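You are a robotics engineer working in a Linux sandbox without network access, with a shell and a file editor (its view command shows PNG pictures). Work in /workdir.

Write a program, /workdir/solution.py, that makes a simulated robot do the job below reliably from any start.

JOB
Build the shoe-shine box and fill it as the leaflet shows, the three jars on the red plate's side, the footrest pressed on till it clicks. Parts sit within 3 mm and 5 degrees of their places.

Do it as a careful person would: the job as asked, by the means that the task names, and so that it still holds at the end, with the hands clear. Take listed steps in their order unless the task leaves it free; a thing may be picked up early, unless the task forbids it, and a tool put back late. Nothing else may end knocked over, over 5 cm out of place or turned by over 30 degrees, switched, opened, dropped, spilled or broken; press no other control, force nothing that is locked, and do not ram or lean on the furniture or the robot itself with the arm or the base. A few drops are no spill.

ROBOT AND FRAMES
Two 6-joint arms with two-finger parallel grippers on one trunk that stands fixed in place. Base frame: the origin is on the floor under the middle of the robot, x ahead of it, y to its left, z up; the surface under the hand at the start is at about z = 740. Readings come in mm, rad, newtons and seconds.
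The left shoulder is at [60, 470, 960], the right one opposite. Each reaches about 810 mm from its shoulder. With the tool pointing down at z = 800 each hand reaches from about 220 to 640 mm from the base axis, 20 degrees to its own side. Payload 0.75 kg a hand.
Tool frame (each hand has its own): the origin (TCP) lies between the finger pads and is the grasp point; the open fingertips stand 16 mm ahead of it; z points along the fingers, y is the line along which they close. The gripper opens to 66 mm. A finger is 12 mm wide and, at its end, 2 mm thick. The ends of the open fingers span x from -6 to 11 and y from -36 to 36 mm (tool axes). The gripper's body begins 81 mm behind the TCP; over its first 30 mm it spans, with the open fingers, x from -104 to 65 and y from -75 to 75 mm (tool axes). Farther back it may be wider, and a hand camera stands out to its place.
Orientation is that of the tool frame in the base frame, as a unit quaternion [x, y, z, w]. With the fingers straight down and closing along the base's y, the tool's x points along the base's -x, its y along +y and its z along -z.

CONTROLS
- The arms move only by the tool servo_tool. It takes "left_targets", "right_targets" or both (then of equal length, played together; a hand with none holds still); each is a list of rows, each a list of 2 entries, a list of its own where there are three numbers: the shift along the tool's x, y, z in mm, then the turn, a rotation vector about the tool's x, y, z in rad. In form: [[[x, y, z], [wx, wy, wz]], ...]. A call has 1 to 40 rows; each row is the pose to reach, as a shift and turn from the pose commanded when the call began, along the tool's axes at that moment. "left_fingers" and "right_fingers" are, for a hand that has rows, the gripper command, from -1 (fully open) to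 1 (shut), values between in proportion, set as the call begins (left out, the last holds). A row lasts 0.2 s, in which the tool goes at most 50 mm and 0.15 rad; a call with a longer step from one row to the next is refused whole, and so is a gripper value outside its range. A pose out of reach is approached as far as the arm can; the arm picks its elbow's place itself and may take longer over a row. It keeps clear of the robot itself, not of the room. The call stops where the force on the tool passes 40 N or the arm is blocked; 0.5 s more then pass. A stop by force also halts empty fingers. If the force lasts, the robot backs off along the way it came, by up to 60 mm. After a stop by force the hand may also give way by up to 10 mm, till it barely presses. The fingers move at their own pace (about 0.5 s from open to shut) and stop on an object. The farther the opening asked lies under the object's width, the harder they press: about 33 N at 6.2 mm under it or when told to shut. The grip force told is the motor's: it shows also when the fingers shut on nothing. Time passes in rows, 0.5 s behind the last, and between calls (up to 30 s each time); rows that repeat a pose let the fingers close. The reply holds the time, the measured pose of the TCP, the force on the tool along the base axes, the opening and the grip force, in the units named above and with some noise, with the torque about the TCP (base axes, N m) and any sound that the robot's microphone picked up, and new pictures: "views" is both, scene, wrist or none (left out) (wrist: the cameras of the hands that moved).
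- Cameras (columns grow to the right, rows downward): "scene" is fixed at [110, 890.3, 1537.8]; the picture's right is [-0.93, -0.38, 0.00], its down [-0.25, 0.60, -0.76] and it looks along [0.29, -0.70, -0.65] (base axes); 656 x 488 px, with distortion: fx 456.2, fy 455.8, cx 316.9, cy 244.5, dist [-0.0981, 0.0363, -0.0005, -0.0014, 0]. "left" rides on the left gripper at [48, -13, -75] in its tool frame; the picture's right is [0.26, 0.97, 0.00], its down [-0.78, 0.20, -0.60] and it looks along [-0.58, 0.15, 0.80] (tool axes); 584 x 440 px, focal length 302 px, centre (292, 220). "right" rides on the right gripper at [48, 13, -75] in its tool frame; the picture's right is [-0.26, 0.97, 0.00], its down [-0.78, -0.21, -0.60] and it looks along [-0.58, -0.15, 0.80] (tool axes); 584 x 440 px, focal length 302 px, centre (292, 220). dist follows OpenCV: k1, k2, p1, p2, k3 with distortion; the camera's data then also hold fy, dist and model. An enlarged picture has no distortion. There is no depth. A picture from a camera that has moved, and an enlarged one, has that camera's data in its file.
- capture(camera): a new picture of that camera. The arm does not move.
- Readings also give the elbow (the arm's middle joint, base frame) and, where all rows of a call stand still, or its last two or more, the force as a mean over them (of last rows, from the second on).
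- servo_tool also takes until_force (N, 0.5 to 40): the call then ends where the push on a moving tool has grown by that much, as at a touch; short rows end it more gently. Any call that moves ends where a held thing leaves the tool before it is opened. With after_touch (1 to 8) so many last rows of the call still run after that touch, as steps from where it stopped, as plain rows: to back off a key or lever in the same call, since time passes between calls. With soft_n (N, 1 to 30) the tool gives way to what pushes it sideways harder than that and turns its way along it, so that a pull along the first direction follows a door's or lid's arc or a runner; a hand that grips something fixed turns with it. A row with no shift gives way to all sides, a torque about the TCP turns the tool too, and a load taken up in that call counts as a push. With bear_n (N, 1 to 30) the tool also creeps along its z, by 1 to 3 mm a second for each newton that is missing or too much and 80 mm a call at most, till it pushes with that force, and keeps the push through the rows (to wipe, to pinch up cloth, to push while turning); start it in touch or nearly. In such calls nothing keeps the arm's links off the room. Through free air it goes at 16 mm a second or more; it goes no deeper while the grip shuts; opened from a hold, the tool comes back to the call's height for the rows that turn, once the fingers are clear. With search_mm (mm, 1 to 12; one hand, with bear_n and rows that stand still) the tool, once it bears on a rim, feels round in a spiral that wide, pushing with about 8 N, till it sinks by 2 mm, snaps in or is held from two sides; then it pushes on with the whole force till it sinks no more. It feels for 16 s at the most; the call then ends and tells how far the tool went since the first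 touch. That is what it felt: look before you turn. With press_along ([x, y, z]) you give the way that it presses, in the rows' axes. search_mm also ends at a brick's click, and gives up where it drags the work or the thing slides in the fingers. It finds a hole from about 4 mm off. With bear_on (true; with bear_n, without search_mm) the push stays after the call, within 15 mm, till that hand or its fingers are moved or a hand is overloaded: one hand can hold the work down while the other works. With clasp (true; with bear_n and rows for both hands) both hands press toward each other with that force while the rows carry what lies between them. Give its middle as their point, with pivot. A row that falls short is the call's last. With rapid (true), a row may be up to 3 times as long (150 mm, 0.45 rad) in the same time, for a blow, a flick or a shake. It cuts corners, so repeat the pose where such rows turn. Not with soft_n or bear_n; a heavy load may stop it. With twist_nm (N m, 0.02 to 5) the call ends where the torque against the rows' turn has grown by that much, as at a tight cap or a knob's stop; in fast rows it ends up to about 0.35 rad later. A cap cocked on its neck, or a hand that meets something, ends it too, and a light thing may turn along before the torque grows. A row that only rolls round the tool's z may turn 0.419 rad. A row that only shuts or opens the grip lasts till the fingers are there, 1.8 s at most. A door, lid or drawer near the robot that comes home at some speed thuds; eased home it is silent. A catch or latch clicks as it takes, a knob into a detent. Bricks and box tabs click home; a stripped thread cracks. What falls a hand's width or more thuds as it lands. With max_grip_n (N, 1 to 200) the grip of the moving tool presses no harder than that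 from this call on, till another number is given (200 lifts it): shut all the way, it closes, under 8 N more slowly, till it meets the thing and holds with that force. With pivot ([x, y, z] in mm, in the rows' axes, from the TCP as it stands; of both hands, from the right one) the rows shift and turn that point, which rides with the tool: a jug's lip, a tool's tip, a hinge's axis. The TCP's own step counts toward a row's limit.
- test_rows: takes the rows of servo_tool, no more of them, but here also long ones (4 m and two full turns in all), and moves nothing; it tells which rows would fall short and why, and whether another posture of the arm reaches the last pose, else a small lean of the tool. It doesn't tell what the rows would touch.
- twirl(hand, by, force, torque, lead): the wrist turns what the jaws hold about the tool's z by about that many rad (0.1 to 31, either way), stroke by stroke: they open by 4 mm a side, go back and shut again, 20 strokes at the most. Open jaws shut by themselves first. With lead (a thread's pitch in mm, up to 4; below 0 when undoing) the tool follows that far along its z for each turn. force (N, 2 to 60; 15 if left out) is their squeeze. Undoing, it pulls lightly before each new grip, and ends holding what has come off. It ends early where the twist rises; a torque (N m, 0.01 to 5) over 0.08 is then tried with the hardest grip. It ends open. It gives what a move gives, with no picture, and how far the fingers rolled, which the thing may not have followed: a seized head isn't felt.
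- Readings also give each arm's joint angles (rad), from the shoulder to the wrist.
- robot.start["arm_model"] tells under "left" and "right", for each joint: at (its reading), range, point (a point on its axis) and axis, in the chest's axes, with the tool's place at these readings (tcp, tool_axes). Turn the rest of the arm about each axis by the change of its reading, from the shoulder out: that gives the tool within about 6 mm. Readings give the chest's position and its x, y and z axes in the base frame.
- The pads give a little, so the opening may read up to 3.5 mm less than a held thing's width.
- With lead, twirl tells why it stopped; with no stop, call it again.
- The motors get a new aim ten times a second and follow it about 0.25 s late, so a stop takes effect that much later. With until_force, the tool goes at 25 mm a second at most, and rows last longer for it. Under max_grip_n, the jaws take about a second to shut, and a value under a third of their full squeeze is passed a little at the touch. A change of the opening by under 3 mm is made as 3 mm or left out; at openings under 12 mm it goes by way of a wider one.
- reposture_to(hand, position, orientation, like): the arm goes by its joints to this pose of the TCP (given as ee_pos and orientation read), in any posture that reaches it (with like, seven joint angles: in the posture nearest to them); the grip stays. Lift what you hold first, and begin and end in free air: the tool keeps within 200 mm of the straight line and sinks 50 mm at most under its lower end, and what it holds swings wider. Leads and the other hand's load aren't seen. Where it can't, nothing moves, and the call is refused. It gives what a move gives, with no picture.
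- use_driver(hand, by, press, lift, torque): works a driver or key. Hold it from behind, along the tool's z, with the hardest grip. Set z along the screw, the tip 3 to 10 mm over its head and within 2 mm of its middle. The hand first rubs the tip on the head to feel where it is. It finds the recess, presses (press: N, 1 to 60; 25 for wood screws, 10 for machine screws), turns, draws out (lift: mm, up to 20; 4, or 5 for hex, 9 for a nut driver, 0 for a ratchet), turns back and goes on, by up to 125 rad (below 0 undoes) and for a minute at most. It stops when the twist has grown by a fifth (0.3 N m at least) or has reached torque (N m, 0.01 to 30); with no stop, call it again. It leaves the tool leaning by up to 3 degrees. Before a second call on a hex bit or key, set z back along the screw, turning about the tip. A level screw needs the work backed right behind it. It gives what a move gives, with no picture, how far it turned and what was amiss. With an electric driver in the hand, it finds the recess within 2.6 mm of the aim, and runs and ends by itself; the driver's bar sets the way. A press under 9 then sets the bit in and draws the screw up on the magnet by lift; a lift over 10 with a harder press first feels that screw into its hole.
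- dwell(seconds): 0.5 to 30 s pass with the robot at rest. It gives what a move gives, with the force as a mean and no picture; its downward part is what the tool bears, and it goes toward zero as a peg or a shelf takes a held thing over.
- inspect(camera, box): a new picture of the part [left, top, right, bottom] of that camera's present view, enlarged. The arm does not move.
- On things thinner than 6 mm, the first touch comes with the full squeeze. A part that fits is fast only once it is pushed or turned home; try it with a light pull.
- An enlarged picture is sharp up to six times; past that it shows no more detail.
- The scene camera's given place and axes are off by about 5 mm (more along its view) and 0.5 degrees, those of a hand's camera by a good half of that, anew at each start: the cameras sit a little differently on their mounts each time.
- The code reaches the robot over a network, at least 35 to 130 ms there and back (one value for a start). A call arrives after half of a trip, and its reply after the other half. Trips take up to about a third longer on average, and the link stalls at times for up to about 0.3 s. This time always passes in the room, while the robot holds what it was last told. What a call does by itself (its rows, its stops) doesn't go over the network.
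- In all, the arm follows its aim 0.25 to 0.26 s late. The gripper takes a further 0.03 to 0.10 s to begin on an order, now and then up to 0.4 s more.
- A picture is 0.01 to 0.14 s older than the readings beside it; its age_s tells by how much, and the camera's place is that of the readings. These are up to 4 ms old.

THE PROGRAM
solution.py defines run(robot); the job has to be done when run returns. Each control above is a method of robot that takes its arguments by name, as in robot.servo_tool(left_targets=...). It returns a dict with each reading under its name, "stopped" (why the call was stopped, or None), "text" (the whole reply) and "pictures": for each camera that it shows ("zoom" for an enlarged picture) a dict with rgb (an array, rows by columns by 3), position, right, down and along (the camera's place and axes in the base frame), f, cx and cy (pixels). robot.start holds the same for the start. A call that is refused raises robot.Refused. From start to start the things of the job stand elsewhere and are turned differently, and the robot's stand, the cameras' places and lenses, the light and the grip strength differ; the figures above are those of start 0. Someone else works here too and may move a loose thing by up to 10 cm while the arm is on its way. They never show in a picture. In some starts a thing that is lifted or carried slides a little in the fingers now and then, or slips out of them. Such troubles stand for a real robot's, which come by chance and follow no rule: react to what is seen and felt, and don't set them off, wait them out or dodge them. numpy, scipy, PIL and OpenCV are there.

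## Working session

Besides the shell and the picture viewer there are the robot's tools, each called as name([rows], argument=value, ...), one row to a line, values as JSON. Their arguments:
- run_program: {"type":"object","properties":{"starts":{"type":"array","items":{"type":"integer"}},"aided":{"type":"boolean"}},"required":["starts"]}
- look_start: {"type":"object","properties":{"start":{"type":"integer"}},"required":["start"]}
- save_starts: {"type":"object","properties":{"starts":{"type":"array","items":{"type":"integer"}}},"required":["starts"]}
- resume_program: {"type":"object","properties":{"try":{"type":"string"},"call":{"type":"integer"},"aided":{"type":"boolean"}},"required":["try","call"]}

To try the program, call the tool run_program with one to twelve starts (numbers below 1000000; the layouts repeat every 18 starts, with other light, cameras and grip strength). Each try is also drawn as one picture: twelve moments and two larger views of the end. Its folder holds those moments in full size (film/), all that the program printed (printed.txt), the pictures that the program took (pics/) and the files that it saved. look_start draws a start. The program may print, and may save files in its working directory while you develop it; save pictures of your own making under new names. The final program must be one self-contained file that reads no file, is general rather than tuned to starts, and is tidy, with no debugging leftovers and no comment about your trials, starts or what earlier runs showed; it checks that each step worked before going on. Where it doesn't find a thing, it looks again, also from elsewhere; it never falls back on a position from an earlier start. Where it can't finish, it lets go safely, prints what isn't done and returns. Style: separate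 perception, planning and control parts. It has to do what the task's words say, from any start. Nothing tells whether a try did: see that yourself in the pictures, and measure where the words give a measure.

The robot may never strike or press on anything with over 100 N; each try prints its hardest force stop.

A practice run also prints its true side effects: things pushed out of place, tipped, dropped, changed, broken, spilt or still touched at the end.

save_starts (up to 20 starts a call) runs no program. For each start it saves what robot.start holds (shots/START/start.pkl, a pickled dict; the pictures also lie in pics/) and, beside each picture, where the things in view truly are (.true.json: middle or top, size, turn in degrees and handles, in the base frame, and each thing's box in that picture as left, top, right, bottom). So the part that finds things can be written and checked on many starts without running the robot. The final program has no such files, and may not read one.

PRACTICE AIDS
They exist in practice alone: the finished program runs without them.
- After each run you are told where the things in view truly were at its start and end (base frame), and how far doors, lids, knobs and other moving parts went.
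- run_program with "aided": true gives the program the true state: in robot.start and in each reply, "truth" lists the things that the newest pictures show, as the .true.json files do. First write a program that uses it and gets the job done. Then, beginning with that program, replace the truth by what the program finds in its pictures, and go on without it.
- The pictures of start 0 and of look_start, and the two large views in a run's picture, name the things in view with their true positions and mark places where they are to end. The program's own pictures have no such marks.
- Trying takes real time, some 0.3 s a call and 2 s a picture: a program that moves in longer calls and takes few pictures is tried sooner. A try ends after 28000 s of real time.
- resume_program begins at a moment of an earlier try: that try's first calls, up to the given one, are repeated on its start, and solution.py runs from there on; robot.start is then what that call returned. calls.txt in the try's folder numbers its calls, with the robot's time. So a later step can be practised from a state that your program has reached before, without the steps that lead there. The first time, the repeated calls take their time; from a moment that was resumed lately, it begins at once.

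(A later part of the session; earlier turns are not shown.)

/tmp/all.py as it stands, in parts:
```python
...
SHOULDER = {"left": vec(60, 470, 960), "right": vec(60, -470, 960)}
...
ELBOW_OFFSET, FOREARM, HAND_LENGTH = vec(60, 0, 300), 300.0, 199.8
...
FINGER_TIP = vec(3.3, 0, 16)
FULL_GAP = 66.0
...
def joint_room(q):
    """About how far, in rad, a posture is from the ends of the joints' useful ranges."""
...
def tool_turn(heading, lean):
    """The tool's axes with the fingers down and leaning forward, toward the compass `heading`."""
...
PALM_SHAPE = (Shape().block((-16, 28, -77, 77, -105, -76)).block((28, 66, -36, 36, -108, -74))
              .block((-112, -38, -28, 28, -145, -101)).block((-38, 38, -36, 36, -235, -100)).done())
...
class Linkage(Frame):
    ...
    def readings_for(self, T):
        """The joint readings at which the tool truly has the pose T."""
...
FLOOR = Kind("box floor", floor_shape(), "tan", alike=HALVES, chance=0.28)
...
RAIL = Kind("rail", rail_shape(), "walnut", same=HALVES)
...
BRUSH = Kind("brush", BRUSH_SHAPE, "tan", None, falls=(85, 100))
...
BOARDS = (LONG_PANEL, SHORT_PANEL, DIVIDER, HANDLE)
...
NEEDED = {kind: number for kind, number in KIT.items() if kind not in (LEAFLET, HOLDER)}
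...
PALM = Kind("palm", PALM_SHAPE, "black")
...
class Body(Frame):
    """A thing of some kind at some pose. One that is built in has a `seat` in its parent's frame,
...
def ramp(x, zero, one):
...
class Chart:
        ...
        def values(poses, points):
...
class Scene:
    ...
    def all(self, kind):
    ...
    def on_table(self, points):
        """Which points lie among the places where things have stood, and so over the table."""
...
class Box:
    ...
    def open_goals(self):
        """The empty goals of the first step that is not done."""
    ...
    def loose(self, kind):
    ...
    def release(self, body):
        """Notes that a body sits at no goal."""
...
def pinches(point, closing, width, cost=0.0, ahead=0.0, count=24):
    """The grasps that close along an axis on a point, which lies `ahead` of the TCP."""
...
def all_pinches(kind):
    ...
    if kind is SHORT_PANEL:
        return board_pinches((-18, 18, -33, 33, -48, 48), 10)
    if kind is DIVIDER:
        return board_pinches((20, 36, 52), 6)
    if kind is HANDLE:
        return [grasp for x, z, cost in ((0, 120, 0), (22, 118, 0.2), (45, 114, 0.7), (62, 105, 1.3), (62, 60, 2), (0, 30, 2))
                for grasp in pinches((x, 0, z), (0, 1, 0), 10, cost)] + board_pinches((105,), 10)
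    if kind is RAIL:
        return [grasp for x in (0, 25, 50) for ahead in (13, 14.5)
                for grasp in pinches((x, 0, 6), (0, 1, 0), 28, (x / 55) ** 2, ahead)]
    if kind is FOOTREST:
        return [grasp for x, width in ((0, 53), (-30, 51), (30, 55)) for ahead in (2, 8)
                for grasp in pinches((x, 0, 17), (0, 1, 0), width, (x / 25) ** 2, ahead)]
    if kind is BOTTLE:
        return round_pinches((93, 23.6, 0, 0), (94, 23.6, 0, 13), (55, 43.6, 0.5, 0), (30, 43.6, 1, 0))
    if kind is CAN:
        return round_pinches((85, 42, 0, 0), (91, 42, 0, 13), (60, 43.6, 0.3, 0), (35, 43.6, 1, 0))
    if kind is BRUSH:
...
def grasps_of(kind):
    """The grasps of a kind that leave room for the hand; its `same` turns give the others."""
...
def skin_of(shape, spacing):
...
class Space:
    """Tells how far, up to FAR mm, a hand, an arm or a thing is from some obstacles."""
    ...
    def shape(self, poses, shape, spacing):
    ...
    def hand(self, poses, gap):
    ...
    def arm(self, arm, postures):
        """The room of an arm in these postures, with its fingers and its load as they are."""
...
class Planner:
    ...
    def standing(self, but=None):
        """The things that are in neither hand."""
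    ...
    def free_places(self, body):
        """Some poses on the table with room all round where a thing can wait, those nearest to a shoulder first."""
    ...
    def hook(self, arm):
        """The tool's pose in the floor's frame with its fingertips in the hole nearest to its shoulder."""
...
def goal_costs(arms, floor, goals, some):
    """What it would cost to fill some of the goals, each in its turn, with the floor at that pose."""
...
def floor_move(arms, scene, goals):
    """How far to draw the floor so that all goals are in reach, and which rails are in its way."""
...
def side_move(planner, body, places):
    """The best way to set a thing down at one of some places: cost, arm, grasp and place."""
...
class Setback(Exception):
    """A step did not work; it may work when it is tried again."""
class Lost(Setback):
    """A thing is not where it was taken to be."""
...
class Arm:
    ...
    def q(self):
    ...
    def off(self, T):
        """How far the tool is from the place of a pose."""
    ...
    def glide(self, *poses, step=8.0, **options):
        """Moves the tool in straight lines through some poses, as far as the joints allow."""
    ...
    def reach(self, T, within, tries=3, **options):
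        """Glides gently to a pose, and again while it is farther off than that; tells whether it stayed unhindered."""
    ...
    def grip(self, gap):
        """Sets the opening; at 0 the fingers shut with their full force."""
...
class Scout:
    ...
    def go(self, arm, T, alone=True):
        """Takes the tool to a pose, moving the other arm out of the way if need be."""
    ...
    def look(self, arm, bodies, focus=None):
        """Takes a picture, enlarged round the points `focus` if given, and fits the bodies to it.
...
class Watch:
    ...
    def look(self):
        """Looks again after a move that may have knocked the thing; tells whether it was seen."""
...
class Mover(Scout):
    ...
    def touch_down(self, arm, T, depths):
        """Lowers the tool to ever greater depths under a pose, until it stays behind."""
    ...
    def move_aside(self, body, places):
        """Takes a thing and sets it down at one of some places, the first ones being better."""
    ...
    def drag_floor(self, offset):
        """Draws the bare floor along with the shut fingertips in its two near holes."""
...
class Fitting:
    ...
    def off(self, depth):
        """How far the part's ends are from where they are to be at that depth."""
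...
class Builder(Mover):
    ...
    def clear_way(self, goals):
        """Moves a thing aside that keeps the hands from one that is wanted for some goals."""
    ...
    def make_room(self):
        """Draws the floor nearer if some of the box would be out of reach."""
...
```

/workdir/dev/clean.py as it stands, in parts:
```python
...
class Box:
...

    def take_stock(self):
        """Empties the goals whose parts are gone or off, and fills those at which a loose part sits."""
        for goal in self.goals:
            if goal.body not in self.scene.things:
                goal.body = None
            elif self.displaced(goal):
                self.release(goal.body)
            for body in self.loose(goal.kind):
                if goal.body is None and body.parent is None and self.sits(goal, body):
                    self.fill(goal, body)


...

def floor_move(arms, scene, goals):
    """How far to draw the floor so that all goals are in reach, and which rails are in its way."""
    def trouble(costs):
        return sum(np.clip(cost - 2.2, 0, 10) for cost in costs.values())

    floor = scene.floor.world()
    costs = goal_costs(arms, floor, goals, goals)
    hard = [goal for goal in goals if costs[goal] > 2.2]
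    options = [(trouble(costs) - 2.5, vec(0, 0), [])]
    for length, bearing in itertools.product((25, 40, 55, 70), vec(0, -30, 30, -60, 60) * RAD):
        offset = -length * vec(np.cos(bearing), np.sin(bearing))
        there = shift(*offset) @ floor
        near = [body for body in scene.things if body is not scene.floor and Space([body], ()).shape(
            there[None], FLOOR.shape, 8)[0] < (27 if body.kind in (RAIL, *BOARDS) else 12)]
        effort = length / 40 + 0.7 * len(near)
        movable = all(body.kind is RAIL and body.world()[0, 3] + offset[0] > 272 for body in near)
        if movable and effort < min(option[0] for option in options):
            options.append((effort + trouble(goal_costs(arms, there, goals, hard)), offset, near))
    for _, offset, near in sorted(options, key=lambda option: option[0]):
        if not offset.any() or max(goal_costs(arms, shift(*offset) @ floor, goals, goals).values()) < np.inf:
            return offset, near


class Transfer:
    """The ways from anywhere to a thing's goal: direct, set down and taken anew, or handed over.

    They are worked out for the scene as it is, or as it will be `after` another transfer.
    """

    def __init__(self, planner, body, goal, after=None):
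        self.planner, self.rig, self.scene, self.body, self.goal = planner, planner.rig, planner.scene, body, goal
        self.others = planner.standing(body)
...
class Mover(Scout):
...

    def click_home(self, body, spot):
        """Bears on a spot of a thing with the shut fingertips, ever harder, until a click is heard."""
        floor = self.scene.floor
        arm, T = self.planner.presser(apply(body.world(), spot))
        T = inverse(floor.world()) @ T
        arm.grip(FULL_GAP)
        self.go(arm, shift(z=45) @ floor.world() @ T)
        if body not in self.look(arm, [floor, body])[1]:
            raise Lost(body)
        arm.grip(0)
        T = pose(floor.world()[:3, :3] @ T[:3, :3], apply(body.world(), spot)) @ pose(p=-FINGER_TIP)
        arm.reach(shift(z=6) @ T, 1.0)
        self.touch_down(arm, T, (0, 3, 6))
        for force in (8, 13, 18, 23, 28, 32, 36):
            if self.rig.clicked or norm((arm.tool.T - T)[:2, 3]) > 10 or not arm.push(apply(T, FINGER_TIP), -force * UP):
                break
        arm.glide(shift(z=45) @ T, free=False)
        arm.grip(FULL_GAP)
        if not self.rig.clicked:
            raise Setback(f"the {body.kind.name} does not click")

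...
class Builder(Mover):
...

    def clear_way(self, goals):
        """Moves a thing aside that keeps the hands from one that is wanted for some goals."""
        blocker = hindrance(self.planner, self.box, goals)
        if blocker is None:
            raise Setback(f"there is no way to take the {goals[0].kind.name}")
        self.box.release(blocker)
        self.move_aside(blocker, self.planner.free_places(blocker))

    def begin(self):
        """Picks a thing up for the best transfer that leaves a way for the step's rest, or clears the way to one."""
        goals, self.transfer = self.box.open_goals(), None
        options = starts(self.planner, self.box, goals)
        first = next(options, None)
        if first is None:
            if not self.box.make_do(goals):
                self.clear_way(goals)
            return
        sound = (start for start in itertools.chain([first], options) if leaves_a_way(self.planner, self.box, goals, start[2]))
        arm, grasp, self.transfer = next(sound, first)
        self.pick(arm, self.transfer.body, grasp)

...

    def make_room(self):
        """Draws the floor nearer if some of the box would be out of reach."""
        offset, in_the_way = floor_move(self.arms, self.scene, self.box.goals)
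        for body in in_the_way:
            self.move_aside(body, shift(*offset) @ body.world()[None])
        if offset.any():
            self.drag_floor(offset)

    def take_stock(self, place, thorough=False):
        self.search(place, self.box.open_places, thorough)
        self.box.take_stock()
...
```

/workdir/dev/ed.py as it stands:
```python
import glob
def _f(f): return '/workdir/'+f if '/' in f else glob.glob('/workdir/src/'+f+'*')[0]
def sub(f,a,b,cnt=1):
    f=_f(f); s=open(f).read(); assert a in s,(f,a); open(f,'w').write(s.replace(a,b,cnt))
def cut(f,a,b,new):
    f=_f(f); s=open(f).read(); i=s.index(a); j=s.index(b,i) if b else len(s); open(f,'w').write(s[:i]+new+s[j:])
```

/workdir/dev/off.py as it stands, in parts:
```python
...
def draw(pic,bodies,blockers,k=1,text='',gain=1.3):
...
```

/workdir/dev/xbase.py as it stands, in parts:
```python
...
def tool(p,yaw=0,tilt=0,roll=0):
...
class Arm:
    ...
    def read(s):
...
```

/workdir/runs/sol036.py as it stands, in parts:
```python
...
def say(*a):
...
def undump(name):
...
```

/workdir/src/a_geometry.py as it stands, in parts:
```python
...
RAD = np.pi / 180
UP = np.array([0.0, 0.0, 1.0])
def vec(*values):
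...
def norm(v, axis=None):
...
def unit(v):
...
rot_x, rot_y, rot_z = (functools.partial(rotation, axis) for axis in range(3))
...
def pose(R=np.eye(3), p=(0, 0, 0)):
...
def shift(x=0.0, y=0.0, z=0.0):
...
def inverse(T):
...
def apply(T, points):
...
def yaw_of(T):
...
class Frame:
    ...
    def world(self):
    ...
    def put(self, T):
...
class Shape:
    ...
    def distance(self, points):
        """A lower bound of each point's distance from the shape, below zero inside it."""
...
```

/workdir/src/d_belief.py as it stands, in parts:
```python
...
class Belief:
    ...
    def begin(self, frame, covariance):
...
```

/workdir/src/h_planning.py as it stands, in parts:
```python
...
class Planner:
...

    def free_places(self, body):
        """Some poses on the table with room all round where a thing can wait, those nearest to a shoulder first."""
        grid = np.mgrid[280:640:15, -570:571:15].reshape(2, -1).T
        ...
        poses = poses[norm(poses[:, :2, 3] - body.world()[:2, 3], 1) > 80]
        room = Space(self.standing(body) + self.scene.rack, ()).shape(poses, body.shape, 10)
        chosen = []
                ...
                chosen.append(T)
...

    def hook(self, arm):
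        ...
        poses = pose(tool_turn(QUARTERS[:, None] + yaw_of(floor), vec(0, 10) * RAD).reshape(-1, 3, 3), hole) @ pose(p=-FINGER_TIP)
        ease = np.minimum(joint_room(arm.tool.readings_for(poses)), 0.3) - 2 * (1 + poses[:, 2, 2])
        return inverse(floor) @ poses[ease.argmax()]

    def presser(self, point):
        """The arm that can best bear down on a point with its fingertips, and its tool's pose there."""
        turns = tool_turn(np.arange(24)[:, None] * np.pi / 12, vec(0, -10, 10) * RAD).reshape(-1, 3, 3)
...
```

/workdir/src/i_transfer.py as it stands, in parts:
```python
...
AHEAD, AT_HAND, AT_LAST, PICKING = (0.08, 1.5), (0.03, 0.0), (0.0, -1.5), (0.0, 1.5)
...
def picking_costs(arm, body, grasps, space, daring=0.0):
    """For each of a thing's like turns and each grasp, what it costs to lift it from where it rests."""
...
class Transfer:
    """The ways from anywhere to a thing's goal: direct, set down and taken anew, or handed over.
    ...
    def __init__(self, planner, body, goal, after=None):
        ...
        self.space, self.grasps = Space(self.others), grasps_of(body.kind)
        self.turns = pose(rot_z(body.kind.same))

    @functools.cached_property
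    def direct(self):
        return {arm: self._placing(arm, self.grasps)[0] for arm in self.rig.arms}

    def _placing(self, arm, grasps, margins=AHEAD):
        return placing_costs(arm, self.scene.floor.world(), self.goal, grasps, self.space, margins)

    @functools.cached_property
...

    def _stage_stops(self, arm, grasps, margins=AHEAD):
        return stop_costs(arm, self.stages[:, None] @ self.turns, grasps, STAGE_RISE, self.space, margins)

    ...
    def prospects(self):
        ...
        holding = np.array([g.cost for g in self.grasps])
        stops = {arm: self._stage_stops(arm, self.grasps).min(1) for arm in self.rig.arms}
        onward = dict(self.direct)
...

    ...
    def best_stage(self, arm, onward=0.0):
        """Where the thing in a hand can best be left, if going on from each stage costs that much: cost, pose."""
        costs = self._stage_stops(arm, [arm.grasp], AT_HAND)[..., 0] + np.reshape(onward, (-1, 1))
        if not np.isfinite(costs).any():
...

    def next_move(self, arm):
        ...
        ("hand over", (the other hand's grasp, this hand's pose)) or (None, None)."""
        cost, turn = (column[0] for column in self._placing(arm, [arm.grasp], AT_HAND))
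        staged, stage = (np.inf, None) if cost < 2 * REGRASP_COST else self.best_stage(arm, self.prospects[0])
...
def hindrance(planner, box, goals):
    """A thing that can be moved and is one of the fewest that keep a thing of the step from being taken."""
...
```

```bash
cd /workdir
python3 - <<'E'
exec(open('/workdir/dev/ed.py').read())
# hook: keep the bulky side of the hand away from the other hand
sub('h_','''        ease = np.minimum(joint_room(arm.tool.readings_for(poses)), 0.3) - 2 * (1 + poses[:, 2, 2])
        return''','''        ease = np.minimum(joint_room(arm.tool.readings_for(poses)), 0.3) - 2 * (1 + poses[:, 2, 2])
        inward = np.sign((floor[:3, 3] - hole) @ floor[:3, 0]) * floor[:3, 0]
        bulk = ((apply(poses, np.vstack(PALM_SHAPE.corners)) - hole) @ inward).max(1)
        ease -= 0.25 * ramp(bulk, 95, 115)
        return''')
cut('h_','    def free_places(self, body):','        grid =','''    def free_places(self, body, also=()):
        """Some poses on the table where a thing can wait, clear of the other things and of those in `also`.

        Those nearest to a shoulder come first.
        """
''')
sub('h_','Space(self.standing(body) + self.scene.rack, ()).shape','Space([*self.standing(body), *self.scene.rack, *also], ()).shape')
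cut('i_','def floor_move(','class Transfer:','''def floor_move(planner, goals):
    """How far to draw the floor so that all goals are in reach, and the things in its way with places for them."""
    def trouble(costs):
        return sum(np.clip(cost - 2.2, 0, 10) for cost in costs.values())

    def places(body, offset):
        along = shift(*offset) @ body.world()
        if body.kind is RAIL and along[0, 3] > 272:
            return [along]
        return planner.free_places(body, [Body(FLOOR, shift(*offset * times) @ floor) for times in (1, 2)])

    arms, floor = planner.rig.arms, planner.scene.floor.world()
    costs = goal_costs(arms, floor, goals, goals)
    hard = [goal for goal in goals if costs[goal] > 2.2]
    options = [(trouble(costs) - 2.5, vec(0, 0), [])]
    for length, bearing in itertools.product((25, 40, 55, 70), vec(0, -30, 30, -60, 60) * RAD):
        offset = -length * vec(np.cos(bearing), np.sin(bearing))
        there = shift(*offset) @ floor
        near = [body for body in planner.standing(planner.scene.floor)
                if Space([body], ()).shape(there[None], FLOOR.shape, 8)[0] < (27 if body.kind in (RAIL, *BOARDS) else 12)]
        effort = length / 40 + 0.7 * len(near)
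        if effort < options[0][0] and all(body.kind in NEEDED and body.kind not in BOARDS for body in near):
            options.append((effort + trouble(goal_costs(arms, there, goals, hard)), offset, near))
    for _, offset, near in sorted(options, key=lambda option: option[0]):
        moves = [(body, places(body, offset)) for body in near]
        if not offset.any() or (all(side_move(planner, *move)[0] < np.inf for move in moves) and
                                max(goal_costs(arms, shift(*offset) @ floor, goals, goals).values()) < np.inf):
            return offset, moves


''')
cut('m_','    def make_room(self):','    def take_stock','''    def make_room(self):
        """Moves one thing out of the floor's way or draws the floor nearer, till all of the box is in reach."""
        for _ in range(6):
            offset, moves = floor_move(self.planner, self.box.goals)
            say('floor move', offset, [body.kind.name for body, _ in moves])
            if not moves:
                return offset.any() and self.drag_floor(offset)
            self.move_aside(*moves[0])

''')
E
grep -n "def ramp" -A4 src/a_geometry.py; cat > dev/t2.py <<'E'
exec(open('/workdir/dev/off.py').read())
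for run in sorted(glob.glob('/workdir/runs/03[456]_start*'),key=lambda r:int(r.split('start')[1])%18)[int(sys.argv[1])::2]:
    M=undump(sorted(glob.glob(run+'/ck*.pkl'))[0]); t=time.time(); F=M.scene.floor.world()
    c=goal_costs(M.arms,F,M.box.goals,M.box.goals)
    o,m=floor_move(M.planner,M.box.goals)
    h=[F@M.planner.hook(a) for a in M.arms]; sp=Space([Body(PALM,h[0])],()); sp.FAR=150
    print(int(run.split('start')[1])%18,run[-12:],[g.kind.name[:4]+' %.1f'%v for g,v in c.items() if v>2.5],o,[(b.kind.name,len(p)) for b,p in m],'%.0fs'%(time.time()-t),'hooks',sp.hand(h[1][None],0)[0].round(),[joint_room(a.tool.readings_for(T)).round(2) for a,T in zip(M.arms,h)])
E
python3 dev/t2.py 0 > /tmp/a0 2>&1 & python3 dev/t2.py 1 > /tmp/a1 2>&1; wait; sort -n /tmp/a0 /tmp/a1 | sed 's/np.float64//g'
```

```text
Still running in the background as job /tmp/bash_jobs.1000/1afd319bf3c9 (pid 15177).
```

```bash
cd /workdir; cat /tmp/a0 /tmp/a1 | cut -c1-200; ps aux | grep t2.py | head -3; uptime
```

```text
agent    15208  0.0  0.0   4320  2672 ?        S    09:36   0:00 grep t2.py
 09:36:11 up 23:52,  0 users,  load average: 3.55, 3.31, 2.06
```

```bash
cd /workdir; pkill -f dev/t2.py; python3 - <<'E'
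exec(open('/workdir/dev/ed.py').read())
cut('i_','def floor_move(','class Transfer:','''def floor_draws(scene):
    """Ways to draw the floor nearer, the least trouble first: that trouble, the offset and the things in the way."""
    draws = []
    for length, bearing in itertools.product((25, 40, 55, 70), vec(0, -30, 30, -60, 60) * RAD):
        offset = -length * vec(np.cos(bearing), np.sin(bearing))
        there = shift(*offset) @ scene.floor.world()[None]
        near = [body for body in scene.things if body is not scene.floor
                and Space([body], ()).shape(there, FLOOR.shape, 8)[0] < (27 if body.kind in (RAIL, *BOARDS) else 12)]
        if all(body.kind in NEEDED and body.kind not in BOARDS for body in near):
            draws.append((length / 40 + 0.7 * len(near), offset, near))
    return sorted(draws, key=lambda draw: draw[0])


def floor_move(planner, goals):
    """How far to draw the floor so that all goals are in reach, and the things in its way with places for them."""
    def trouble(costs):
        return sum(np.clip(cost - 2.2, 0, 10) for cost in costs.values())

    def places(body, offset):
        along = shift(*offset) @ body.world()
        if body.kind is RAIL and along[0, 3] > 268:
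            return [along]
        return planner.free_places(body, [Body(FLOOR, shift(*offset * times) @ floor) for times in (1, 2)])

    arms, floor = planner.rig.arms, planner.scene.floor.world()
    costs = goal_costs(arms, floor, goals, goals)
    hard, best = [goal for goal in goals if costs[goal] > 2.2], (trouble(costs) - 2.5, vec(0, 0), [])
    for effort, offset, near in floor_draws(planner.scene):
        there = shift(*offset) @ floor
        if effort < best[0] and (total := effort + trouble(goal_costs(arms, there, goals, hard))) < best[0]:
            moves = [(body, places(body, offset)) for body in near]
            movable = all(side_move(planner, *move)[0] < np.inf for move in moves)
            if movable and max(goal_costs(arms, there, goals, goals).values()) < np.inf:
                best = total, offset, moves
    return best[1:]


''')
E
cat > dev/t2.py <<'E'
exec(open('/workdir/dev/off.py').read())
runs={int(r.split('start')[1])%18:r for r in sorted(glob.glob('/workdir/runs/03[456]_start*'))}
for k in [10,14,4,16,12,0,1,2,11,17,5,8][int(sys.argv[1])::2]:
    run=runs[k]; M=undump(sorted(glob.glob(run+'/ck*.pkl'))[0]); t=time.time(); F=M.scene.floor.world()
    o,m=floor_move(M.planner,M.box.goals)
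    h=[F@M.planner.hook(a) for a in M.arms]; sp=Space([Body(PALM,h[0])],()); sp.FAR=150
    print(k,o,[(b.kind.name,len(p)) for b,p in m],'%.0fs'%(time.time()-t),'hooks',sp.hand(h[1][None],0)[0].round(),[float(joint_room(a.tool.readings_for(T)).round(2)) for a,T in zip(M.arms,h)],flush=True)
E
export OPENBLAS_NUM_THREADS=1 OMP_NUM_THREADS=1; timeout 400 python3 dev/t2.py 0 > /tmp/a0 2>&1 & timeout 400 python3 dev/t2.py 1 > /tmp/a1 2>&1; wait; sort -n /tmp/a0 /tmp/a1; grep -n "def ramp" -A4 src/a_geometry.py; head -20 src/a_geometry.py
```

```text
4 [-21.65  12.5 ] [('rail', 1)] 168s hooks 108 [0.35, 0.37]
10 [-35.   -60.62] [('corner post', 12), ('corner post', 12)] 201s hooks 108 [0.34, 0.37]
14 [-21.65  12.5 ] [('rail', 1)] 190s hooks 108 [0.38, 0.31]
import contextlib
import functools
import itertools

import cv2
import numpy as np
from scipy.sparse.csgraph import dijkstra
from scipy.spatial import ConvexHull, KDTree
from scipy.spatial.transform import Rotation

# ======================================================================================
# Geometry
# ======================================================================================

RAD = np.pi / 180
UP = np.array([0.0, 0.0, 1.0])


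def vec(*values):
    return np.array(values, float)
```

```bash
cd /workdir; ps aux --sort=-%cpu | head -4 | cut -c1-150; cat > dev/t2.py <<'E'
exec(open('/workdir/dev/off.py').read())
import cProfile,pstats
M=undump(sorted(glob.glob('/workdir/runs/036_start82/ck*.pkl'))[0]); F=M.scene.floor.world(); goals=M.box.goals
t=time.time(); costs=goal_costs(M.arms,F,goals,goals); print('%.1fs'%(time.time()-t))
t=time.time(); costs=goal_costs(M.arms,F,goals,goals); print('%.1fs'%(time.time()-t), {k.name:len(grasps_of(k)) for k in NEEDED})
hard=[g for g in goals if costs[g]>2.2]
pr=cProfile.Profile(); pr.enable()
for e,o,n in floor_draws(M.scene):
    t=time.time(); c=goal_costs(M.arms,shift(*o)@F,goals,hard); print(round(e,1),o,[b.kind.name for b in n],[round(float(v),1) for v in c.values()],'%.1fs'%(time.time()-t))
pr.disable(); pstats.Stats(pr).sort_stats('tottime').print_stats(4)
E
python3 dev/t2.py | cut -c1-170; grep -n "def ramp" -A3 src/*.py
```

```text
USER       PID %CPU %MEM    VSZ   RSS TTY      STAT START   TIME COMMAND
root     15251  0.5  0.0      0     0 ?        I    09:43   0:00 [kworker/0:0-events]
root         1  0.4  0.3  67344 15476 ?        S<Ll Dec29   7:11 /process_api --firecracker-init --addr 0.0.0.0:2024 --max-ws-buffer-size 32768 --bloc
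33.8s
28.8s {'long panel': 830, 'short panel': 460, 'handle board': 186, 'divider': 224, 'footrest': 206, 'rail': 220, 'bottle': 180, 'can': 210, 'brush': 248, 'brown jar': 240
0.6 [-12.5  -21.65] [] [3.9, inf] 4.3s
1.3 [-25.  -0.] ['corner post'] [3.0, inf] 4.6s
1.3 [-21.65 -12.5 ] ['corner post'] [3.3, inf] 4.8s
1.7 [-40.  -0.] ['corner post'] [2.4, 5.8] 5.5s
1.7 [-34.64 -20.  ] ['corner post'] [2.4, 6.0] 5.0s
2.4 [-20.   -34.64] ['corner post', 'corner post'] [2.6, 6.0] 4.5s
2.8 [-47.63 -27.5 ] ['corner post', 'corner post'] [1.6, 4.2] 5.7s
2.8 [-27.5  -47.63] ['corner post', 'corner post'] [1.9, 4.4] 5.7s
3.1 [-35.   -60.62] ['corner post', 'corner post'] [1.3, 2.4] 6.7s
3.5 [-55.  -0.] ['rail', 'corner post', 'corner post'] [1.9, 4.2] 7.3s
3.8 [-70.  -0.] ['rail', 'corner post', 'corner post'] [1.4, 3.8] 7.6s
4.5 [-60.62 -35.  ] ['rail', 'corner post', 'corner post', 'corner post'] [1.1, 2.3] 7.0s
         991682 function calls (991658 primitive calls) in 68.937 seconds

   Ordered by: internal time
   List reduced from 200 to 4 due to restriction <4>

   ncalls  tottime  percall  cumtime  percall filename:lineno(function)
    89777   19.764    0.000   19.764    0.000 {method 'reduce' of 'numpy.ufunc' objects}
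     1208   16.618    0.014   68.107    0.056 /tmp/all.py:1724(shape)
    18189   15.047    0.001   15.047    0.001 {method 'reduceat' of 'numpy.ufunc' objects}
    20169    8.780    0.000    8.912    0.000 /tmp/all.py:79(apply)


src/e_vision.py:10:def ramp(x, zero, one):
src/e_vision.py-11-    return np.clip((x - zero) / (one - zero), 0, 1)
src/e_vision.py-12-
src/e_vision.py-13-
```

```bash
cd /workdir; python3 - <<'E'
exec(open('/workdir/dev/ed.py').read())
cut('i_','def floor_move(','class Transfer:','''def places_before(planner, body, offset):
    """Where a thing can wait while the floor is drawn by an offset."""
    along, floor = shift(*offset) @ body.world(), planner.scene.floor.world()
    if body.kind is RAIL and along[0, 3] > 268:
        return [along]
    return planner.free_places(body, [Body(FLOOR, shift(*offset * times) @ floor) for times in (1, 2)])


def floor_move(planner, goals):
    """How far to draw the floor so that all goals are in reach, and which things are in its way."""
    def trouble(costs):
        return sum(np.clip(cost - 2.2, 0, 10) for cost in costs.values())

    arms, floor = planner.rig.arms, planner.scene.floor.world()
    costs = goal_costs(arms, floor, goals, goals)
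    hard = [goal for goal in goals if costs[goal] > 2.2]
    options = [(trouble(costs) - 2.5, vec(0, 0), [])]
    for effort, offset, near in floor_draws(planner.scene):
        if effort < min(option[0] for option in options):
            options.append((effort + trouble(goal_costs(arms, shift(*offset) @ floor, goals, hard)), offset, near))
    for _, offset, near in sorted(options, key=lambda option: option[0]):
        if not offset.any():
            return offset, near
        movable = all(side_move(planner, body, places_before(planner, body, offset))[0] < np.inf for body in near)
        if movable and max(goal_costs(arms, shift(*offset) @ floor, goals, goals).values()) < np.inf:
            return offset, near


''')
cut('m_','    def make_room(self):','    def take_stock','''    def make_room(self):
        """Draws the floor nearer if some of the box would be out of reach."""
        offset, in_the_way = floor_move(self.planner, self.box.goals)
        say('floor move', offset, len(in_the_way))
        for body in in_the_way:
            self.move_aside(body, places_before(self.planner, body, offset))
        if offset.any():
            self.drag_floor(offset)

''')
# daring also eases the margins for placing
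sub('i_','''        self.turns = pose(rot_z(body.kind.same))

    @functools.cached_property
    def direct(self):
        return {arm: self._placing(arm, self.grasps)[0] for arm in self.rig.arms}

    def _placing(self, arm, grasps, margins=AHEAD):''','''        self.turns = pose(rot_z(body.kind.same))
        share = ramp(planner.daring, 1.4, 3.0)
        self.ahead, self.at_hand = (vec(*usual) + share * (vec(*AT_LAST) - usual) for usual in (AHEAD, AT_HAND))

    @functools.cached_property
    def direct(self):
        return {arm: self._placing(arm, self.grasps, self.ahead)[0] for arm in self.rig.arms}

    def _placing(self, arm, grasps, margins):''')
sub('i_','def _stage_stops(self, arm, grasps, margins=AHEAD):','def _stage_stops(self, arm, grasps, margins):')
sub('i_','self._stage_stops(arm, self.grasps).min(1)','self._stage_stops(arm, self.grasps, self.ahead).min(1)')
sub('i_','self._stage_stops(arm, [arm.grasp], AT_HAND)','self._stage_stops(arm, [arm.grasp], self.at_hand)')
sub('i_','self._placing(arm, [arm.grasp], AT_HAND)','self._placing(arm, [arm.grasp], self.at_hand)')
open('/workdir/src/i_transfer.py','a').write('''

class Shove:
    """Finds how the shut fingertips can push a thing from behind, or draw it by its top, to where it can be taken."""

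    TURNS = tool_turn(np.arange(24)[:, None] * np.pi / 12, vec(0, 20, 35, 50, 58, 65) * RAD).reshape(-1, 3, 3)

    def __init__(self, planner, body):
        self.planner, self.body, self.T = planner, body, body.world()
        self.others = planner.standing(body)
        self.points = apply(self.T, skin_of(body.shape, 4))
        self.low, self.middle = self.points[:, 2].min(), apply(self.T, body.shape.middle)

    def slides(self):
        """The shifts over the table that meet nothing, each with the room that the thing has at its end."""
        space = Space(self.others + self.planner.scene.rack, ())
        for bearing in np.arange(16) * np.pi / 8 + yaw_of(self.planner.scene.floor.world()):
            offsets = np.arange(0, 151, 10)[:, None] * vec(np.cos(bearing), np.sin(bearing), 0)
            poses = pose(p=offsets + UP) @ self.T
            room = space.shape(poses, self.body.shape, 8)
            free = np.logical_and.accumulate(room > min(room[0], 4) - 2.5)
            free &= self.planner.scene.on_table(self.middle + offsets + vec(-8, 8)[:, None, None] * (1, 0, 0)).all(0)
            yield from ((offsets[k], room[k]) for k in (3, 6, 10, 15) if free[k])

    def touches(self, way):
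        """The points, each with a cost, at which the fingertips can set a thing off along a way."""
        level = min(self.middle[2], self.low + 16)
        behind = np.r_[self.middle[:2], level] - np.arange(160, 0, -1)[:, None] * way
        clear = self.body.shape.distance(apply(inverse(self.T), behind)) > 9
        yield behind[max(clear.argmin() - 1, 0)], 0.0
        if self.points[:, 2].max() - self.low < 65:
            for share in (0, 0.55):
                spot = self.middle + share * way * ((self.points - self.middle) @ way).max()
                near = self.points[norm((self.points - spot)[:, :2], 1) < 6]
                yield np.r_[spot[:2], near[:, 2].max(initial=self.low)], 1 + share

    def strokes(self, offset):
        """The strokes that make a shift, each a cost, an arm, and its tool's poses at the start and the end."""
        space = Space(self.others)
        for point, cost in self.touches(unit(offset)):
            first = pose(self.TURNS, point) @ pose(p=-FINGER_TIP)
            last = pose(p=offset + 6 * unit(offset)) @ first
            above = [shift(z=z) @ T for T in (first, last) for z in (15, 40)]
            room = np.min([space.hand(T, 0) for T in (first, pose(p=offset / 2) @ first, last, *above)], axis=0)
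            touching = Space([self.body], ()).hand(shift(z=5 * (cost > 0)) @ first, 0) < 1.5
            for arm in self.planner.rig.arms:
                ease = joint_room(arm.tool.readings_for(np.array([first, last, above[1]]))).min(0)
                costs = cost + 2 * ramp(ease, 0.2, 0) + ramp(room, 7, 1.5) + 2 * (1 + first[:, 2, 2])
                costs[touching | (ease < 0) | (room < 1.5)] = np.inf
                yield costs.min(), arm, first[costs.argmin()], last[costs.argmin()]

    def gain(self, offset):
        """Whether the thing could be taken after a shift."""
        there, grasps = Body(self.body.kind, pose(p=offset) @ self.T), grasps_of(self.body.kind)
        return any(np.isfinite(picking_costs(arm, there, grasps, Space(self.others), -3.0)).any()
                   for arm in self.planner.rig.arms)

    def best(self):
        """The best stroke as an arm and its tool's first and last pose, or None."""
        options = []
        for offset, room in self.slides():
            cost, *stroke = min(self.strokes(offset), key=lambda option: option[0])
            reach = min(norm((self.middle + offset - shoulder)[:2]) for shoulder in SHOULDER.values())
            cost += norm(offset) / 60 - room / 14 + 4 * ramp(reach, 550, 750)
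            options.append((cost + self.planner.whim * self.planner.rng.random(), offset, stroke))
        options = sorted((option for option in options if option[0] < np.inf), key=lambda option: option[0])
        return next((stroke for _, offset, stroke in options if self.gain(offset)), None)
''')
sub('k_','    def click_home(self, body, spot):','''    def shove(self, body, arm, first, last):
        """Moves a thing along with the shut fingertips, which go from one pose to another."""
        before = body.world()
        arm.grip(FULL_GAP / 2)
        self.go(arm, shift(z=40) @ first)
        self.look(arm, [body])
        offset = (last - first)[:3, 3]
        first = pose(p=apply(body.world() @ inverse(before), first[:3, 3]) - first[:3, 3]) @ first
        on_top = Space([body], ()).hand(first[None], 0)[0] < 1.5
        arm.grip(0)
        arm.reach(shift(z=8) @ first, 1.5)
        if on_top:
            self.touch_down(arm, first, (0, 3, 6, 9))
            first = pose(first[:3, :3], arm.tool.T[:3, 3] - 4 * UP)
        arm.glide(first, pose(p=offset) @ first, step=4, free=False)
        say('shove', on_top, offset, (arm.tool.T - first)[:3, 3], arm.force)
        arm.glide(pose(p=40 * UP - 4 * unit(offset) * (not on_top)) @ arm.tool.T, free=False)
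        arm.grip(FULL_GAP)
        body.put(pose(p=offset) @ body.world())

    def click_home(self, body, spot):''')
cut('m_','    def clear_way(self, goals):','    def begin(self):','''    def clear_way(self, goals):
        """Moves aside what keeps the hands from a thing that is wanted for some goals, or else that thing."""
        blocker = hindrance(self.planner, self.box, goals)
        if blocker is not None:
            say('NOTE aside', blocker.kind.name)
            self.box.release(blocker)
            return self.move_aside(blocker, self.planner.free_places(blocker))
        for body in [body for goal in goals for body in self.box.loose(goal.kind)] * (self.planner.daring > 0):
            stroke = Shove(self.planner, body).best()
            if stroke is not None:
                say('NOTE shove', body.kind.name)
                self.shove(body, *stroke)
                raise Lost(body)
        raise Setback(f"there is no way to take the {goals[0].kind.name}")

''')
E
cat > dev/t2.py <<'E'
exec(open('/workdir/dev/off.py').read())
for s in sys.argv[1:]:
    M=undump(sorted(glob.glob(f'/workdir/runs/{s}/ck*.pkl'))[-1]); M.planner.whim=0
    goals=M.box.open_goals(); body=M.box.loose(goals[0].kind)[0]; t=time.time()
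    S=Shove(M.planner,body); print(s,body.kind.name,body.world()[:3,3],body.world()[:3,2],'slides',len(list(S.slides())))
    r=S.best(); print(r and (r[0].side,r[1][:3,3],r[1][:3,2],(r[2]-r[1])[:3,3]),'%.0fs'%(time.time()-t))
    if not r:
        for o,room in S.slides(): print(o,room.round(),[round(float(x[0]),1) for x in S.strokes(o)])
E
python3 dev/t2.py 036_start85 036_start72 032_start66 2>&1 | tail -40; cat dev/x8.py; sed -n '/class Frame/,/^class [A-EG-Z]/p' src/a_geometry.py src/d_belief.py | head -40
```

```text
[-71.61  69.8    0.  ] 28.0 [inf, inf, inf, inf, inf, inf]
[-107.42  104.69    0.  ] 12.0 [inf, inf, inf, inf, inf, inf]
[-27.86  11.12   0.  ] 28.0 [inf, inf, inf, inf, inf, inf]
[-55.72  22.25   0.  ] 28.0 [inf, inf, inf, inf, inf, inf]
[-92.87  37.08   0.  ] 28.0 [inf, inf, inf, inf, inf, inf]
[-139.31   55.62    0.  ] 28.0 [inf, inf, inf, inf, inf, inf]
[-30.    -0.39   0.  ] 28.0 [inf, inf, inf, inf, inf, inf]
[-60.    -0.77   0.  ] 28.0 [inf, inf, inf, inf, inf, inf]
[-99.99  -1.28   0.  ] 28.0 [inf, inf, inf, inf, inf, inf]
[-149.99   -1.93    0.  ] 23.0 [inf, inf, inf, inf, inf, inf]
[-27.57 -11.84   0.  ] 28.0 [inf, inf, inf, inf, inf, inf]
[-55.13 -23.67   0.  ] 28.0 [inf, inf, inf, inf, inf, inf]
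[-91.89 -39.45   0.  ] 28.0 [inf, inf, inf, inf, inf, inf]
[-137.83  -59.18    0.  ] 28.0 [inf, inf, inf, inf, inf, inf]
[-20.94 -21.48   0.  ] 28.0 [inf, inf, inf, inf, inf, inf]
[-41.88 -42.97   0.  ] 28.0 [inf, inf, inf, inf, inf, inf]
[-69.8  -71.61   0.  ] 28.0 [inf, inf, inf, inf, inf, inf]
[-104.69 -107.42    0.  ] 28.0 [inf, inf, inf, inf, inf, inf]
[-11.12 -27.86   0.  ] 28.0 [inf, inf, inf, inf, inf, inf]
[-22.25 -55.72   0.  ] 28.0 [inf, inf, inf, inf, inf, inf]
[-37.08 -92.87   0.  ] 28.0 [inf, inf, inf, inf, inf, inf]
[ -55.62 -139.31    0.  ] 28.0 [inf, inf, inf, inf, inf, inf]
032_start66 rail [451.07 256.5  820.21] [0.16 0.99 0.01] slides 16
None 13s
[-25.66  15.54   0.  ] -0.0 [inf, inf, 1.0, inf, 2.8, inf]
[-29.66   4.53   0.  ] 0.0 [0.0, inf, 1.0, inf, 1.6, inf]
[-59.31   9.07   0.  ] 0.0 [0.0, inf, 1.0, inf, 1.6, inf]
[-98.85  15.12   0.  ] 0.0 [0.0, inf, 1.0, inf, 1.6, inf]
[-148.28   22.67    0.  ] 0.0 [0.0, inf, 1.0, inf, 1.6, inf]
[-29.13  -7.16   0.  ] 1.0 [0.1, inf, 1.1, inf, inf, inf]
[-58.27 -14.32   0.  ] 0.0 [0.1, inf, 1.1, inf, 2.5, inf]
[-24.18 -17.76   0.  ] 1.0 [0.1, inf, 1.1, inf, 1.7, inf]
[ 17.76 -24.18   0.  ] 1.0 [0.1, inf, 1.1, inf, 1.7, inf]
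[ 25.66 -15.54   0.  ] 1.0 [0.1, inf, 1.0, inf, inf, inf]
[ 51.33 -31.08   0.  ] 1.0 [0.1, inf, 1.0, inf, inf, inf]
[29.66 -4.53  0.  ] 1.0 [0.1, inf, 1.0, inf, 1.6, inf]
[59.31 -9.07  0.  ] 1.0 [0.0, inf, 1.0, inf, 1.6, inf]
[ 98.85 -15.12   0.  ] 1.0 [0.0, inf, 1.0, inf, 1.7, inf]
[148.28 -22.67   0.  ] 1.0 [0.0, inf, 1.1, inf, 1.7, inf]
[29.13  7.16  0.  ] -2.0 [1.0, inf, 1.0, inf, inf, inf]

def run(robot):
    global LAST
    ck,LAST=open('/workdir/dev/ck.txt').read().split()[:2]; LAST=int(LAST)
    M=resume(robot,ck); guarded(M,M.build)
class Frame:
    """A pose that rides on a parent frame, or stands in the base frame."""

    def __init__(self, T=None, parent=None):
        self.T = np.eye(4) if T is None else T.copy()
        self.parent = parent

    def world(self):
        return self.T if self.parent is None else self.parent.world() @ self.T

    def chain(self):
        return [self] + ([] if self.parent is None else self.parent.chain())

    def put(self, T):
        T = T if self.parent is None else inverse(self.parent.world()) @ T
        self.T = twist(untwist(T))

    def attach(self, parent):
        T = self.world()
        self.parent = parent
        self.put(T)

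    def motions(self):
        """How the frame moves in the base frame with each of its unknown errors."""
        return adjoint(self.world())

    def correct(self, errors):
        self.T = self.T @ twist(errors)


class Shape:
```

```bash
cd /workdir; python3 - <<'E'
exec(open('/workdir/dev/ed.py').read())
sub('g_','''        return [grasp for x in (0, 25, 50) for ahead in (13, 14.5)
                for grasp in pinches((x, 0, 6), (0, 1, 0), 28, (x / 55) ** 2, ahead)]''','''        holds = ((0, 1, 0), 28, 0, 13), ((0, 1, 0), 28, 0, 14.5), (UP, 12, 3, 12)
        return [grasp for x in (0, 25, 50) for closing, width, cost, ahead in holds
                for grasp in pinches((x, 0, 6), closing, width, cost + (x / 55) ** 2, ahead)]''')
E
cat > dev/t3.py <<'E'
exec(open('/workdir/dev/off.py').read())
M=undump(sorted(glob.glob(f'/workdir/runs/036_start72/ck*.pkl'))[-1]); b=M.box.loose(BRUSH)[0]; arm=M.arms[1]
sp=Space(M.planner.standing(b))
for z,w,ah in ((24,45,8),(24,45,14),(12,41,13),(8,41,14),(6,41,15)):
    gs=pinches((0,0,z),(0,1,0),w,0,ah,96); P=(b.world()@pose(rot_z(b.kind.same)))[:,None]@np.array([g.T for g in gs]); P=P.reshape(-1,4,4)
    P=P[P[:,2,2]<-.2]; r=sp.hand(P,w+13.); P=P[r>-1]; j=joint_room(arm.tool.readings_for(P)); k=j.argmax(); q=arm.tool.readings_for(P[k])
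    wr=P[k,:3,3]-HAND_LENGTH*P[k,:3,2]-SHOULDER['right']
    print(z,ah,j.max().round(3),q,P[k,:3,2],norm(wr).round(1))
for z in (3,10,22):
    p=apply(b.world(),(0,0,z))+UP*21; P=pose(tool_turn(np.arange(24)[:,None]*np.pi/12,np.arange(40,86,3)*RAD).reshape(-1,3,3),p)@pose(p=-FINGER_TIP)
    P=P[sp.hand(P,0)>1.5]; q=arm.tool.readings_for(P); j=joint_room(q); k=j.argmax(); print('top',z,p,j.max().round(3),q[k],P[k,:3,2])
print(arm.tool.errors[:6]/RAD)
E
python3 dev/t3.py; python3 dev/t2.py 036_start85 | head; python3 dev/t1.py 032_start66 | tail -4
```

```text
24 8 -0.12 [ 0.46  1.36  0.2   0.11  1.58 -2.97] [-0.03  0.11 -0.99] 789.1
24 14 -0.114 [ 0.46  1.35  0.2   0.11  1.59 -2.97] [-0.03  0.11 -0.99] 787.9
12 13 -0.113 [ 0.47  1.35  0.2   0.11  1.59 -2.96] [-0.03  0.11 -0.99] 776.5
8 14 -0.111 [ 0.47  1.35  0.2   0.11  1.59 -2.96] [-0.03  0.11 -0.99] 772.5
6 15 -0.109 [ 0.47  1.35  0.2   0.11  1.59 -2.96] [-0.03  0.11 -0.99] 770.3
top 3 [738.94 -95.18 788.02] -0.048 [ 0.49  1.27  0.63  0.12  0.2  -0.14] [ 0.76  0.44 -0.48]
top 10 [745.48 -93.07 786.69] -0.078 [ 0.49  1.31  0.71  2.96  0.17 -2.97] [ 0.83  0.48 -0.29]
top 22 [756.69 -89.45 784.4 ] -0.137 [ 0.42  1.38  0.2   0.33  2.21 -2.61] [-0.64  0.   -0.77]
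[ 0.47 -0.22 -0.01 -0.1  -1.14  0.47]
036_start85 rail [337.61   5.49 740.08] [-0.03 -0.    1.  ] slides 24
None 37s
[ -0.05 -30.     0.  ] 4.0 [0.2, 1.6, 1.1, 1.0, 1.8, 1.7]
[ -0.11 -60.     0.  ] 4.0 [0.2, 1.6, 1.1, 1.0, 2.4, 1.7]
[ 0.05 30.    0.  ] 4.0 [1.2, 0.4, 1.0, 1.1, 1.6, 1.9]
[ 0.11 60.    0.  ] 4.0 [1.2, 0.4, 1.0, 1.1, 1.7, 2.4]
[  0.18 100.     0.  ] 4.0 [1.2, 0.4, 1.1, 1.8, 1.7, 3.6]
[  0.27 150.     0.  ] 4.0 [1.3, 0.6, 1.1, 3.0, 1.7, inf]
[-11.43  27.74   0.  ] 16.0 [inf, inf, 1.0, 1.1, 1.6, 1.7]
[-22.86  55.47   0.  ] 27.0 [inf, inf, 1.0, 1.1, 1.6, 2.1]
goal [449.15 276.72 806.77]
left pick 35 free 72 direct 56 athand 56 free 92 onward 78
right pick 0 free 0 direct 0 athand 0 free 0 onward 56
stages 4 25.545494723480815
```

```bash
cd /workdir; python3 - <<'E'
exec(open('/workdir/dev/ed.py').read())
sub('i_','Space(self.others), -3.0)).any()\n                   for arm in self.planner.rig.arms)','Space(self.others))).any()\n                   for arm in self.planner.rig.arms)')
open('/workdir/src/i_transfer.py','a').write('''

def stray_shove(planner, box, goals):
    """A thing that could be put in at one of some goals if it could be taken, and a stroke that frees it."""
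    for goal in goals:
        for body in box.loose(goal.kind):
            fits = any(np.isfinite(costs).any() for costs in Transfer(planner, body, goal).direct.values())
            if fits and (stroke := Shove(planner, body).best()):
                return body, stroke
    return None, None
''')
cut('m_','        for body in [body for goal in goals for body','    def begin(self):','''        body, stroke = stray_shove(self.planner, self.box, goals) if self.planner.daring else (None, None)
        if body is None:
            raise Setback(f"there is no way to take the {goals[0].kind.name}")
        say('NOTE shove', body.kind.name)
        self.shove(body, *stroke)
        raise Lost(body)

''')
E
python3 dev/t2.py 036_start85 | head -3; ls runs/036_start85/ck07*; echo "036_start85/ck0767.pkl 13" > dev/ck.txt; dev/build.sh dev/rec.py dev/x5.py dev/x8.py
```

```text
036_start85 rail [337.61   5.49 740.08] [-0.03 -0.    1.  ] slides 24
('left', array([337.42,   8.78, 768.26]), array([ 0.,  0., -1.]), array([-33.23,  13.84,   0.  ])) 35s
runs/036_start85/ck0701.pkl
runs/036_start85/ck0767.pkl
```

resume_program(try="runs/036_start85", call=767)

```text
start 85: the program ran to its end; ended at 1584 s after 66 calls; force stops 0; side effects: none; picture: runs/037_start85/film.png
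truly, at the start (base frame, mm): box floor middle [455.0, 30.0, 750.0], turned -90.0 degrees; long green panel middle [449.0, 447.0, 769.0], turned -1.0 degrees; short green panel middle [448.0, 367.0, 769.0], turned -1.0 degrees; slotted divider middle [447.0, 287.0, 769.0], turned -1.0 degrees; brown rail middle [300.0, 201.0, 746.0], turned -16.0 degrees; long green panel middle [448.0, 407.0, 769.0], turned -1.0 degrees; short green panel middle [447.0, 327.0, 769.0], turned -1.0 degrees; slotted divider middle [447.0, 247.0, 769.0], turned -1.0 degrees; brown rail middle [297.0, -15.0, 746.0], turned 6.0 degrees; handle board middle [449.0, 487.0, 813.0], turned -1.0 degrees; corner post middle [451.0, -154.0, 754.0], turned 126.0 degrees; corner post middle [716.0, -309.0, 775.0], turned -90.0 degrees; corner post middle [582.0, -372.0, 775.0], turned -122.0 degrees; corner post middle [571.0, -474.0, 775.0], turned 66.0 degrees; black cream jar middle [484.0, -434.0, 771.0], turned 85.0 degrees; brown cream jar middle [568.0, -222.0, 771.0], turned -73.0 degrees
truly, at the end (base frame, mm): box floor middle [455.0, 30.0, 750.0], turned -90.0 degrees; long green panel middle [534.0, 30.0, 783.0], turned 90.0 degrees; short green panel middle [456.0, -95.0, 783.0], turned 0.0 degrees; slotted divider middle [456.0, -10.0, 783.0], turned -180.0 degrees; brown rail middle [457.0, 154.0, 812.0], turned -90.0 degrees; long green panel middle [378.0, 30.0, 783.0], turned -90.0 degrees; short green panel middle [457.0, 155.0, 783.0], turned -180.0 degrees; slotted divider middle [456.0, 70.0, 783.0], turned 0.0 degrees; brown rail middle [456.0, -94.0, 812.0], turned -90.0 degrees; handle board middle [456.0, 30.0, 828.0], turned -90.0 degrees; corner post middle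 [534.0, 155.0, 783.0], turned -180.0 degrees; corner post middle [378.0, 155.0, 783.0], turned -90.0 degrees; corner post middle [377.0, -95.0, 783.0], turned 0.0 degrees; corner post middle [534.0, -95.0, 783.0], turned 90.0 degrees; black cream jar middle [484.0, -434.0, 771.0], turned 85.0 degrees; brown cream jar middle [568.0, -222.0, 771.0], turned -73.0 degrees
enough
```

```bash
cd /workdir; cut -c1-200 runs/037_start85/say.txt
```

```text
[767] SETBACK there is no way to take the rail
[767] NOTE shove rail
[775] shove True [-25.5  -25.41   0.  ] [-21.45 -26.34   4.14] [-3.9 11.9  4.8]
[777] SETBACK the rail is not where it was
[795] searched {} [('rail', array([317.26, -20.94, 739.77,  -0.01,  -0.  ,   1.58]))]
[795] pick rail right [52.99  0.   20.5   0.    3.14  0.  ]
[813] place
[823]    hover 0 [-0.8 -0.6 -2.6 -0.8  0.4 -3.2] aside [0. 0. 0. 0.] lean [-0.5 -0.   0.2  0.4]
[824]    at [-0.5  0.5  5.5 -0.5  0.7  5.6]
[825] rail [-0.4  0.5  5.2 -0.4  0.7  5.8] [0.3 1.3 2.6] hand [  55.6   -0.8   20.3 -179.7    1.4    0.2]
[828]    at [ 0.2  0.8 -0.6  0.2  1.7 -0.3]
[829] rail [-0.2  0.7 -0.5 -0.2  1.2 -0.3] [ 1.4  0.8 13. ] hand [  55.1   -0.7   20.2 -179.7    1.1    0.1]
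[833] left True 1.1 mm 0.5 deg
[833] CHECKPOINT rail[-0.2  0.7 -0.3  0.1 -0.   0.1] cpu 58 t=1584
```

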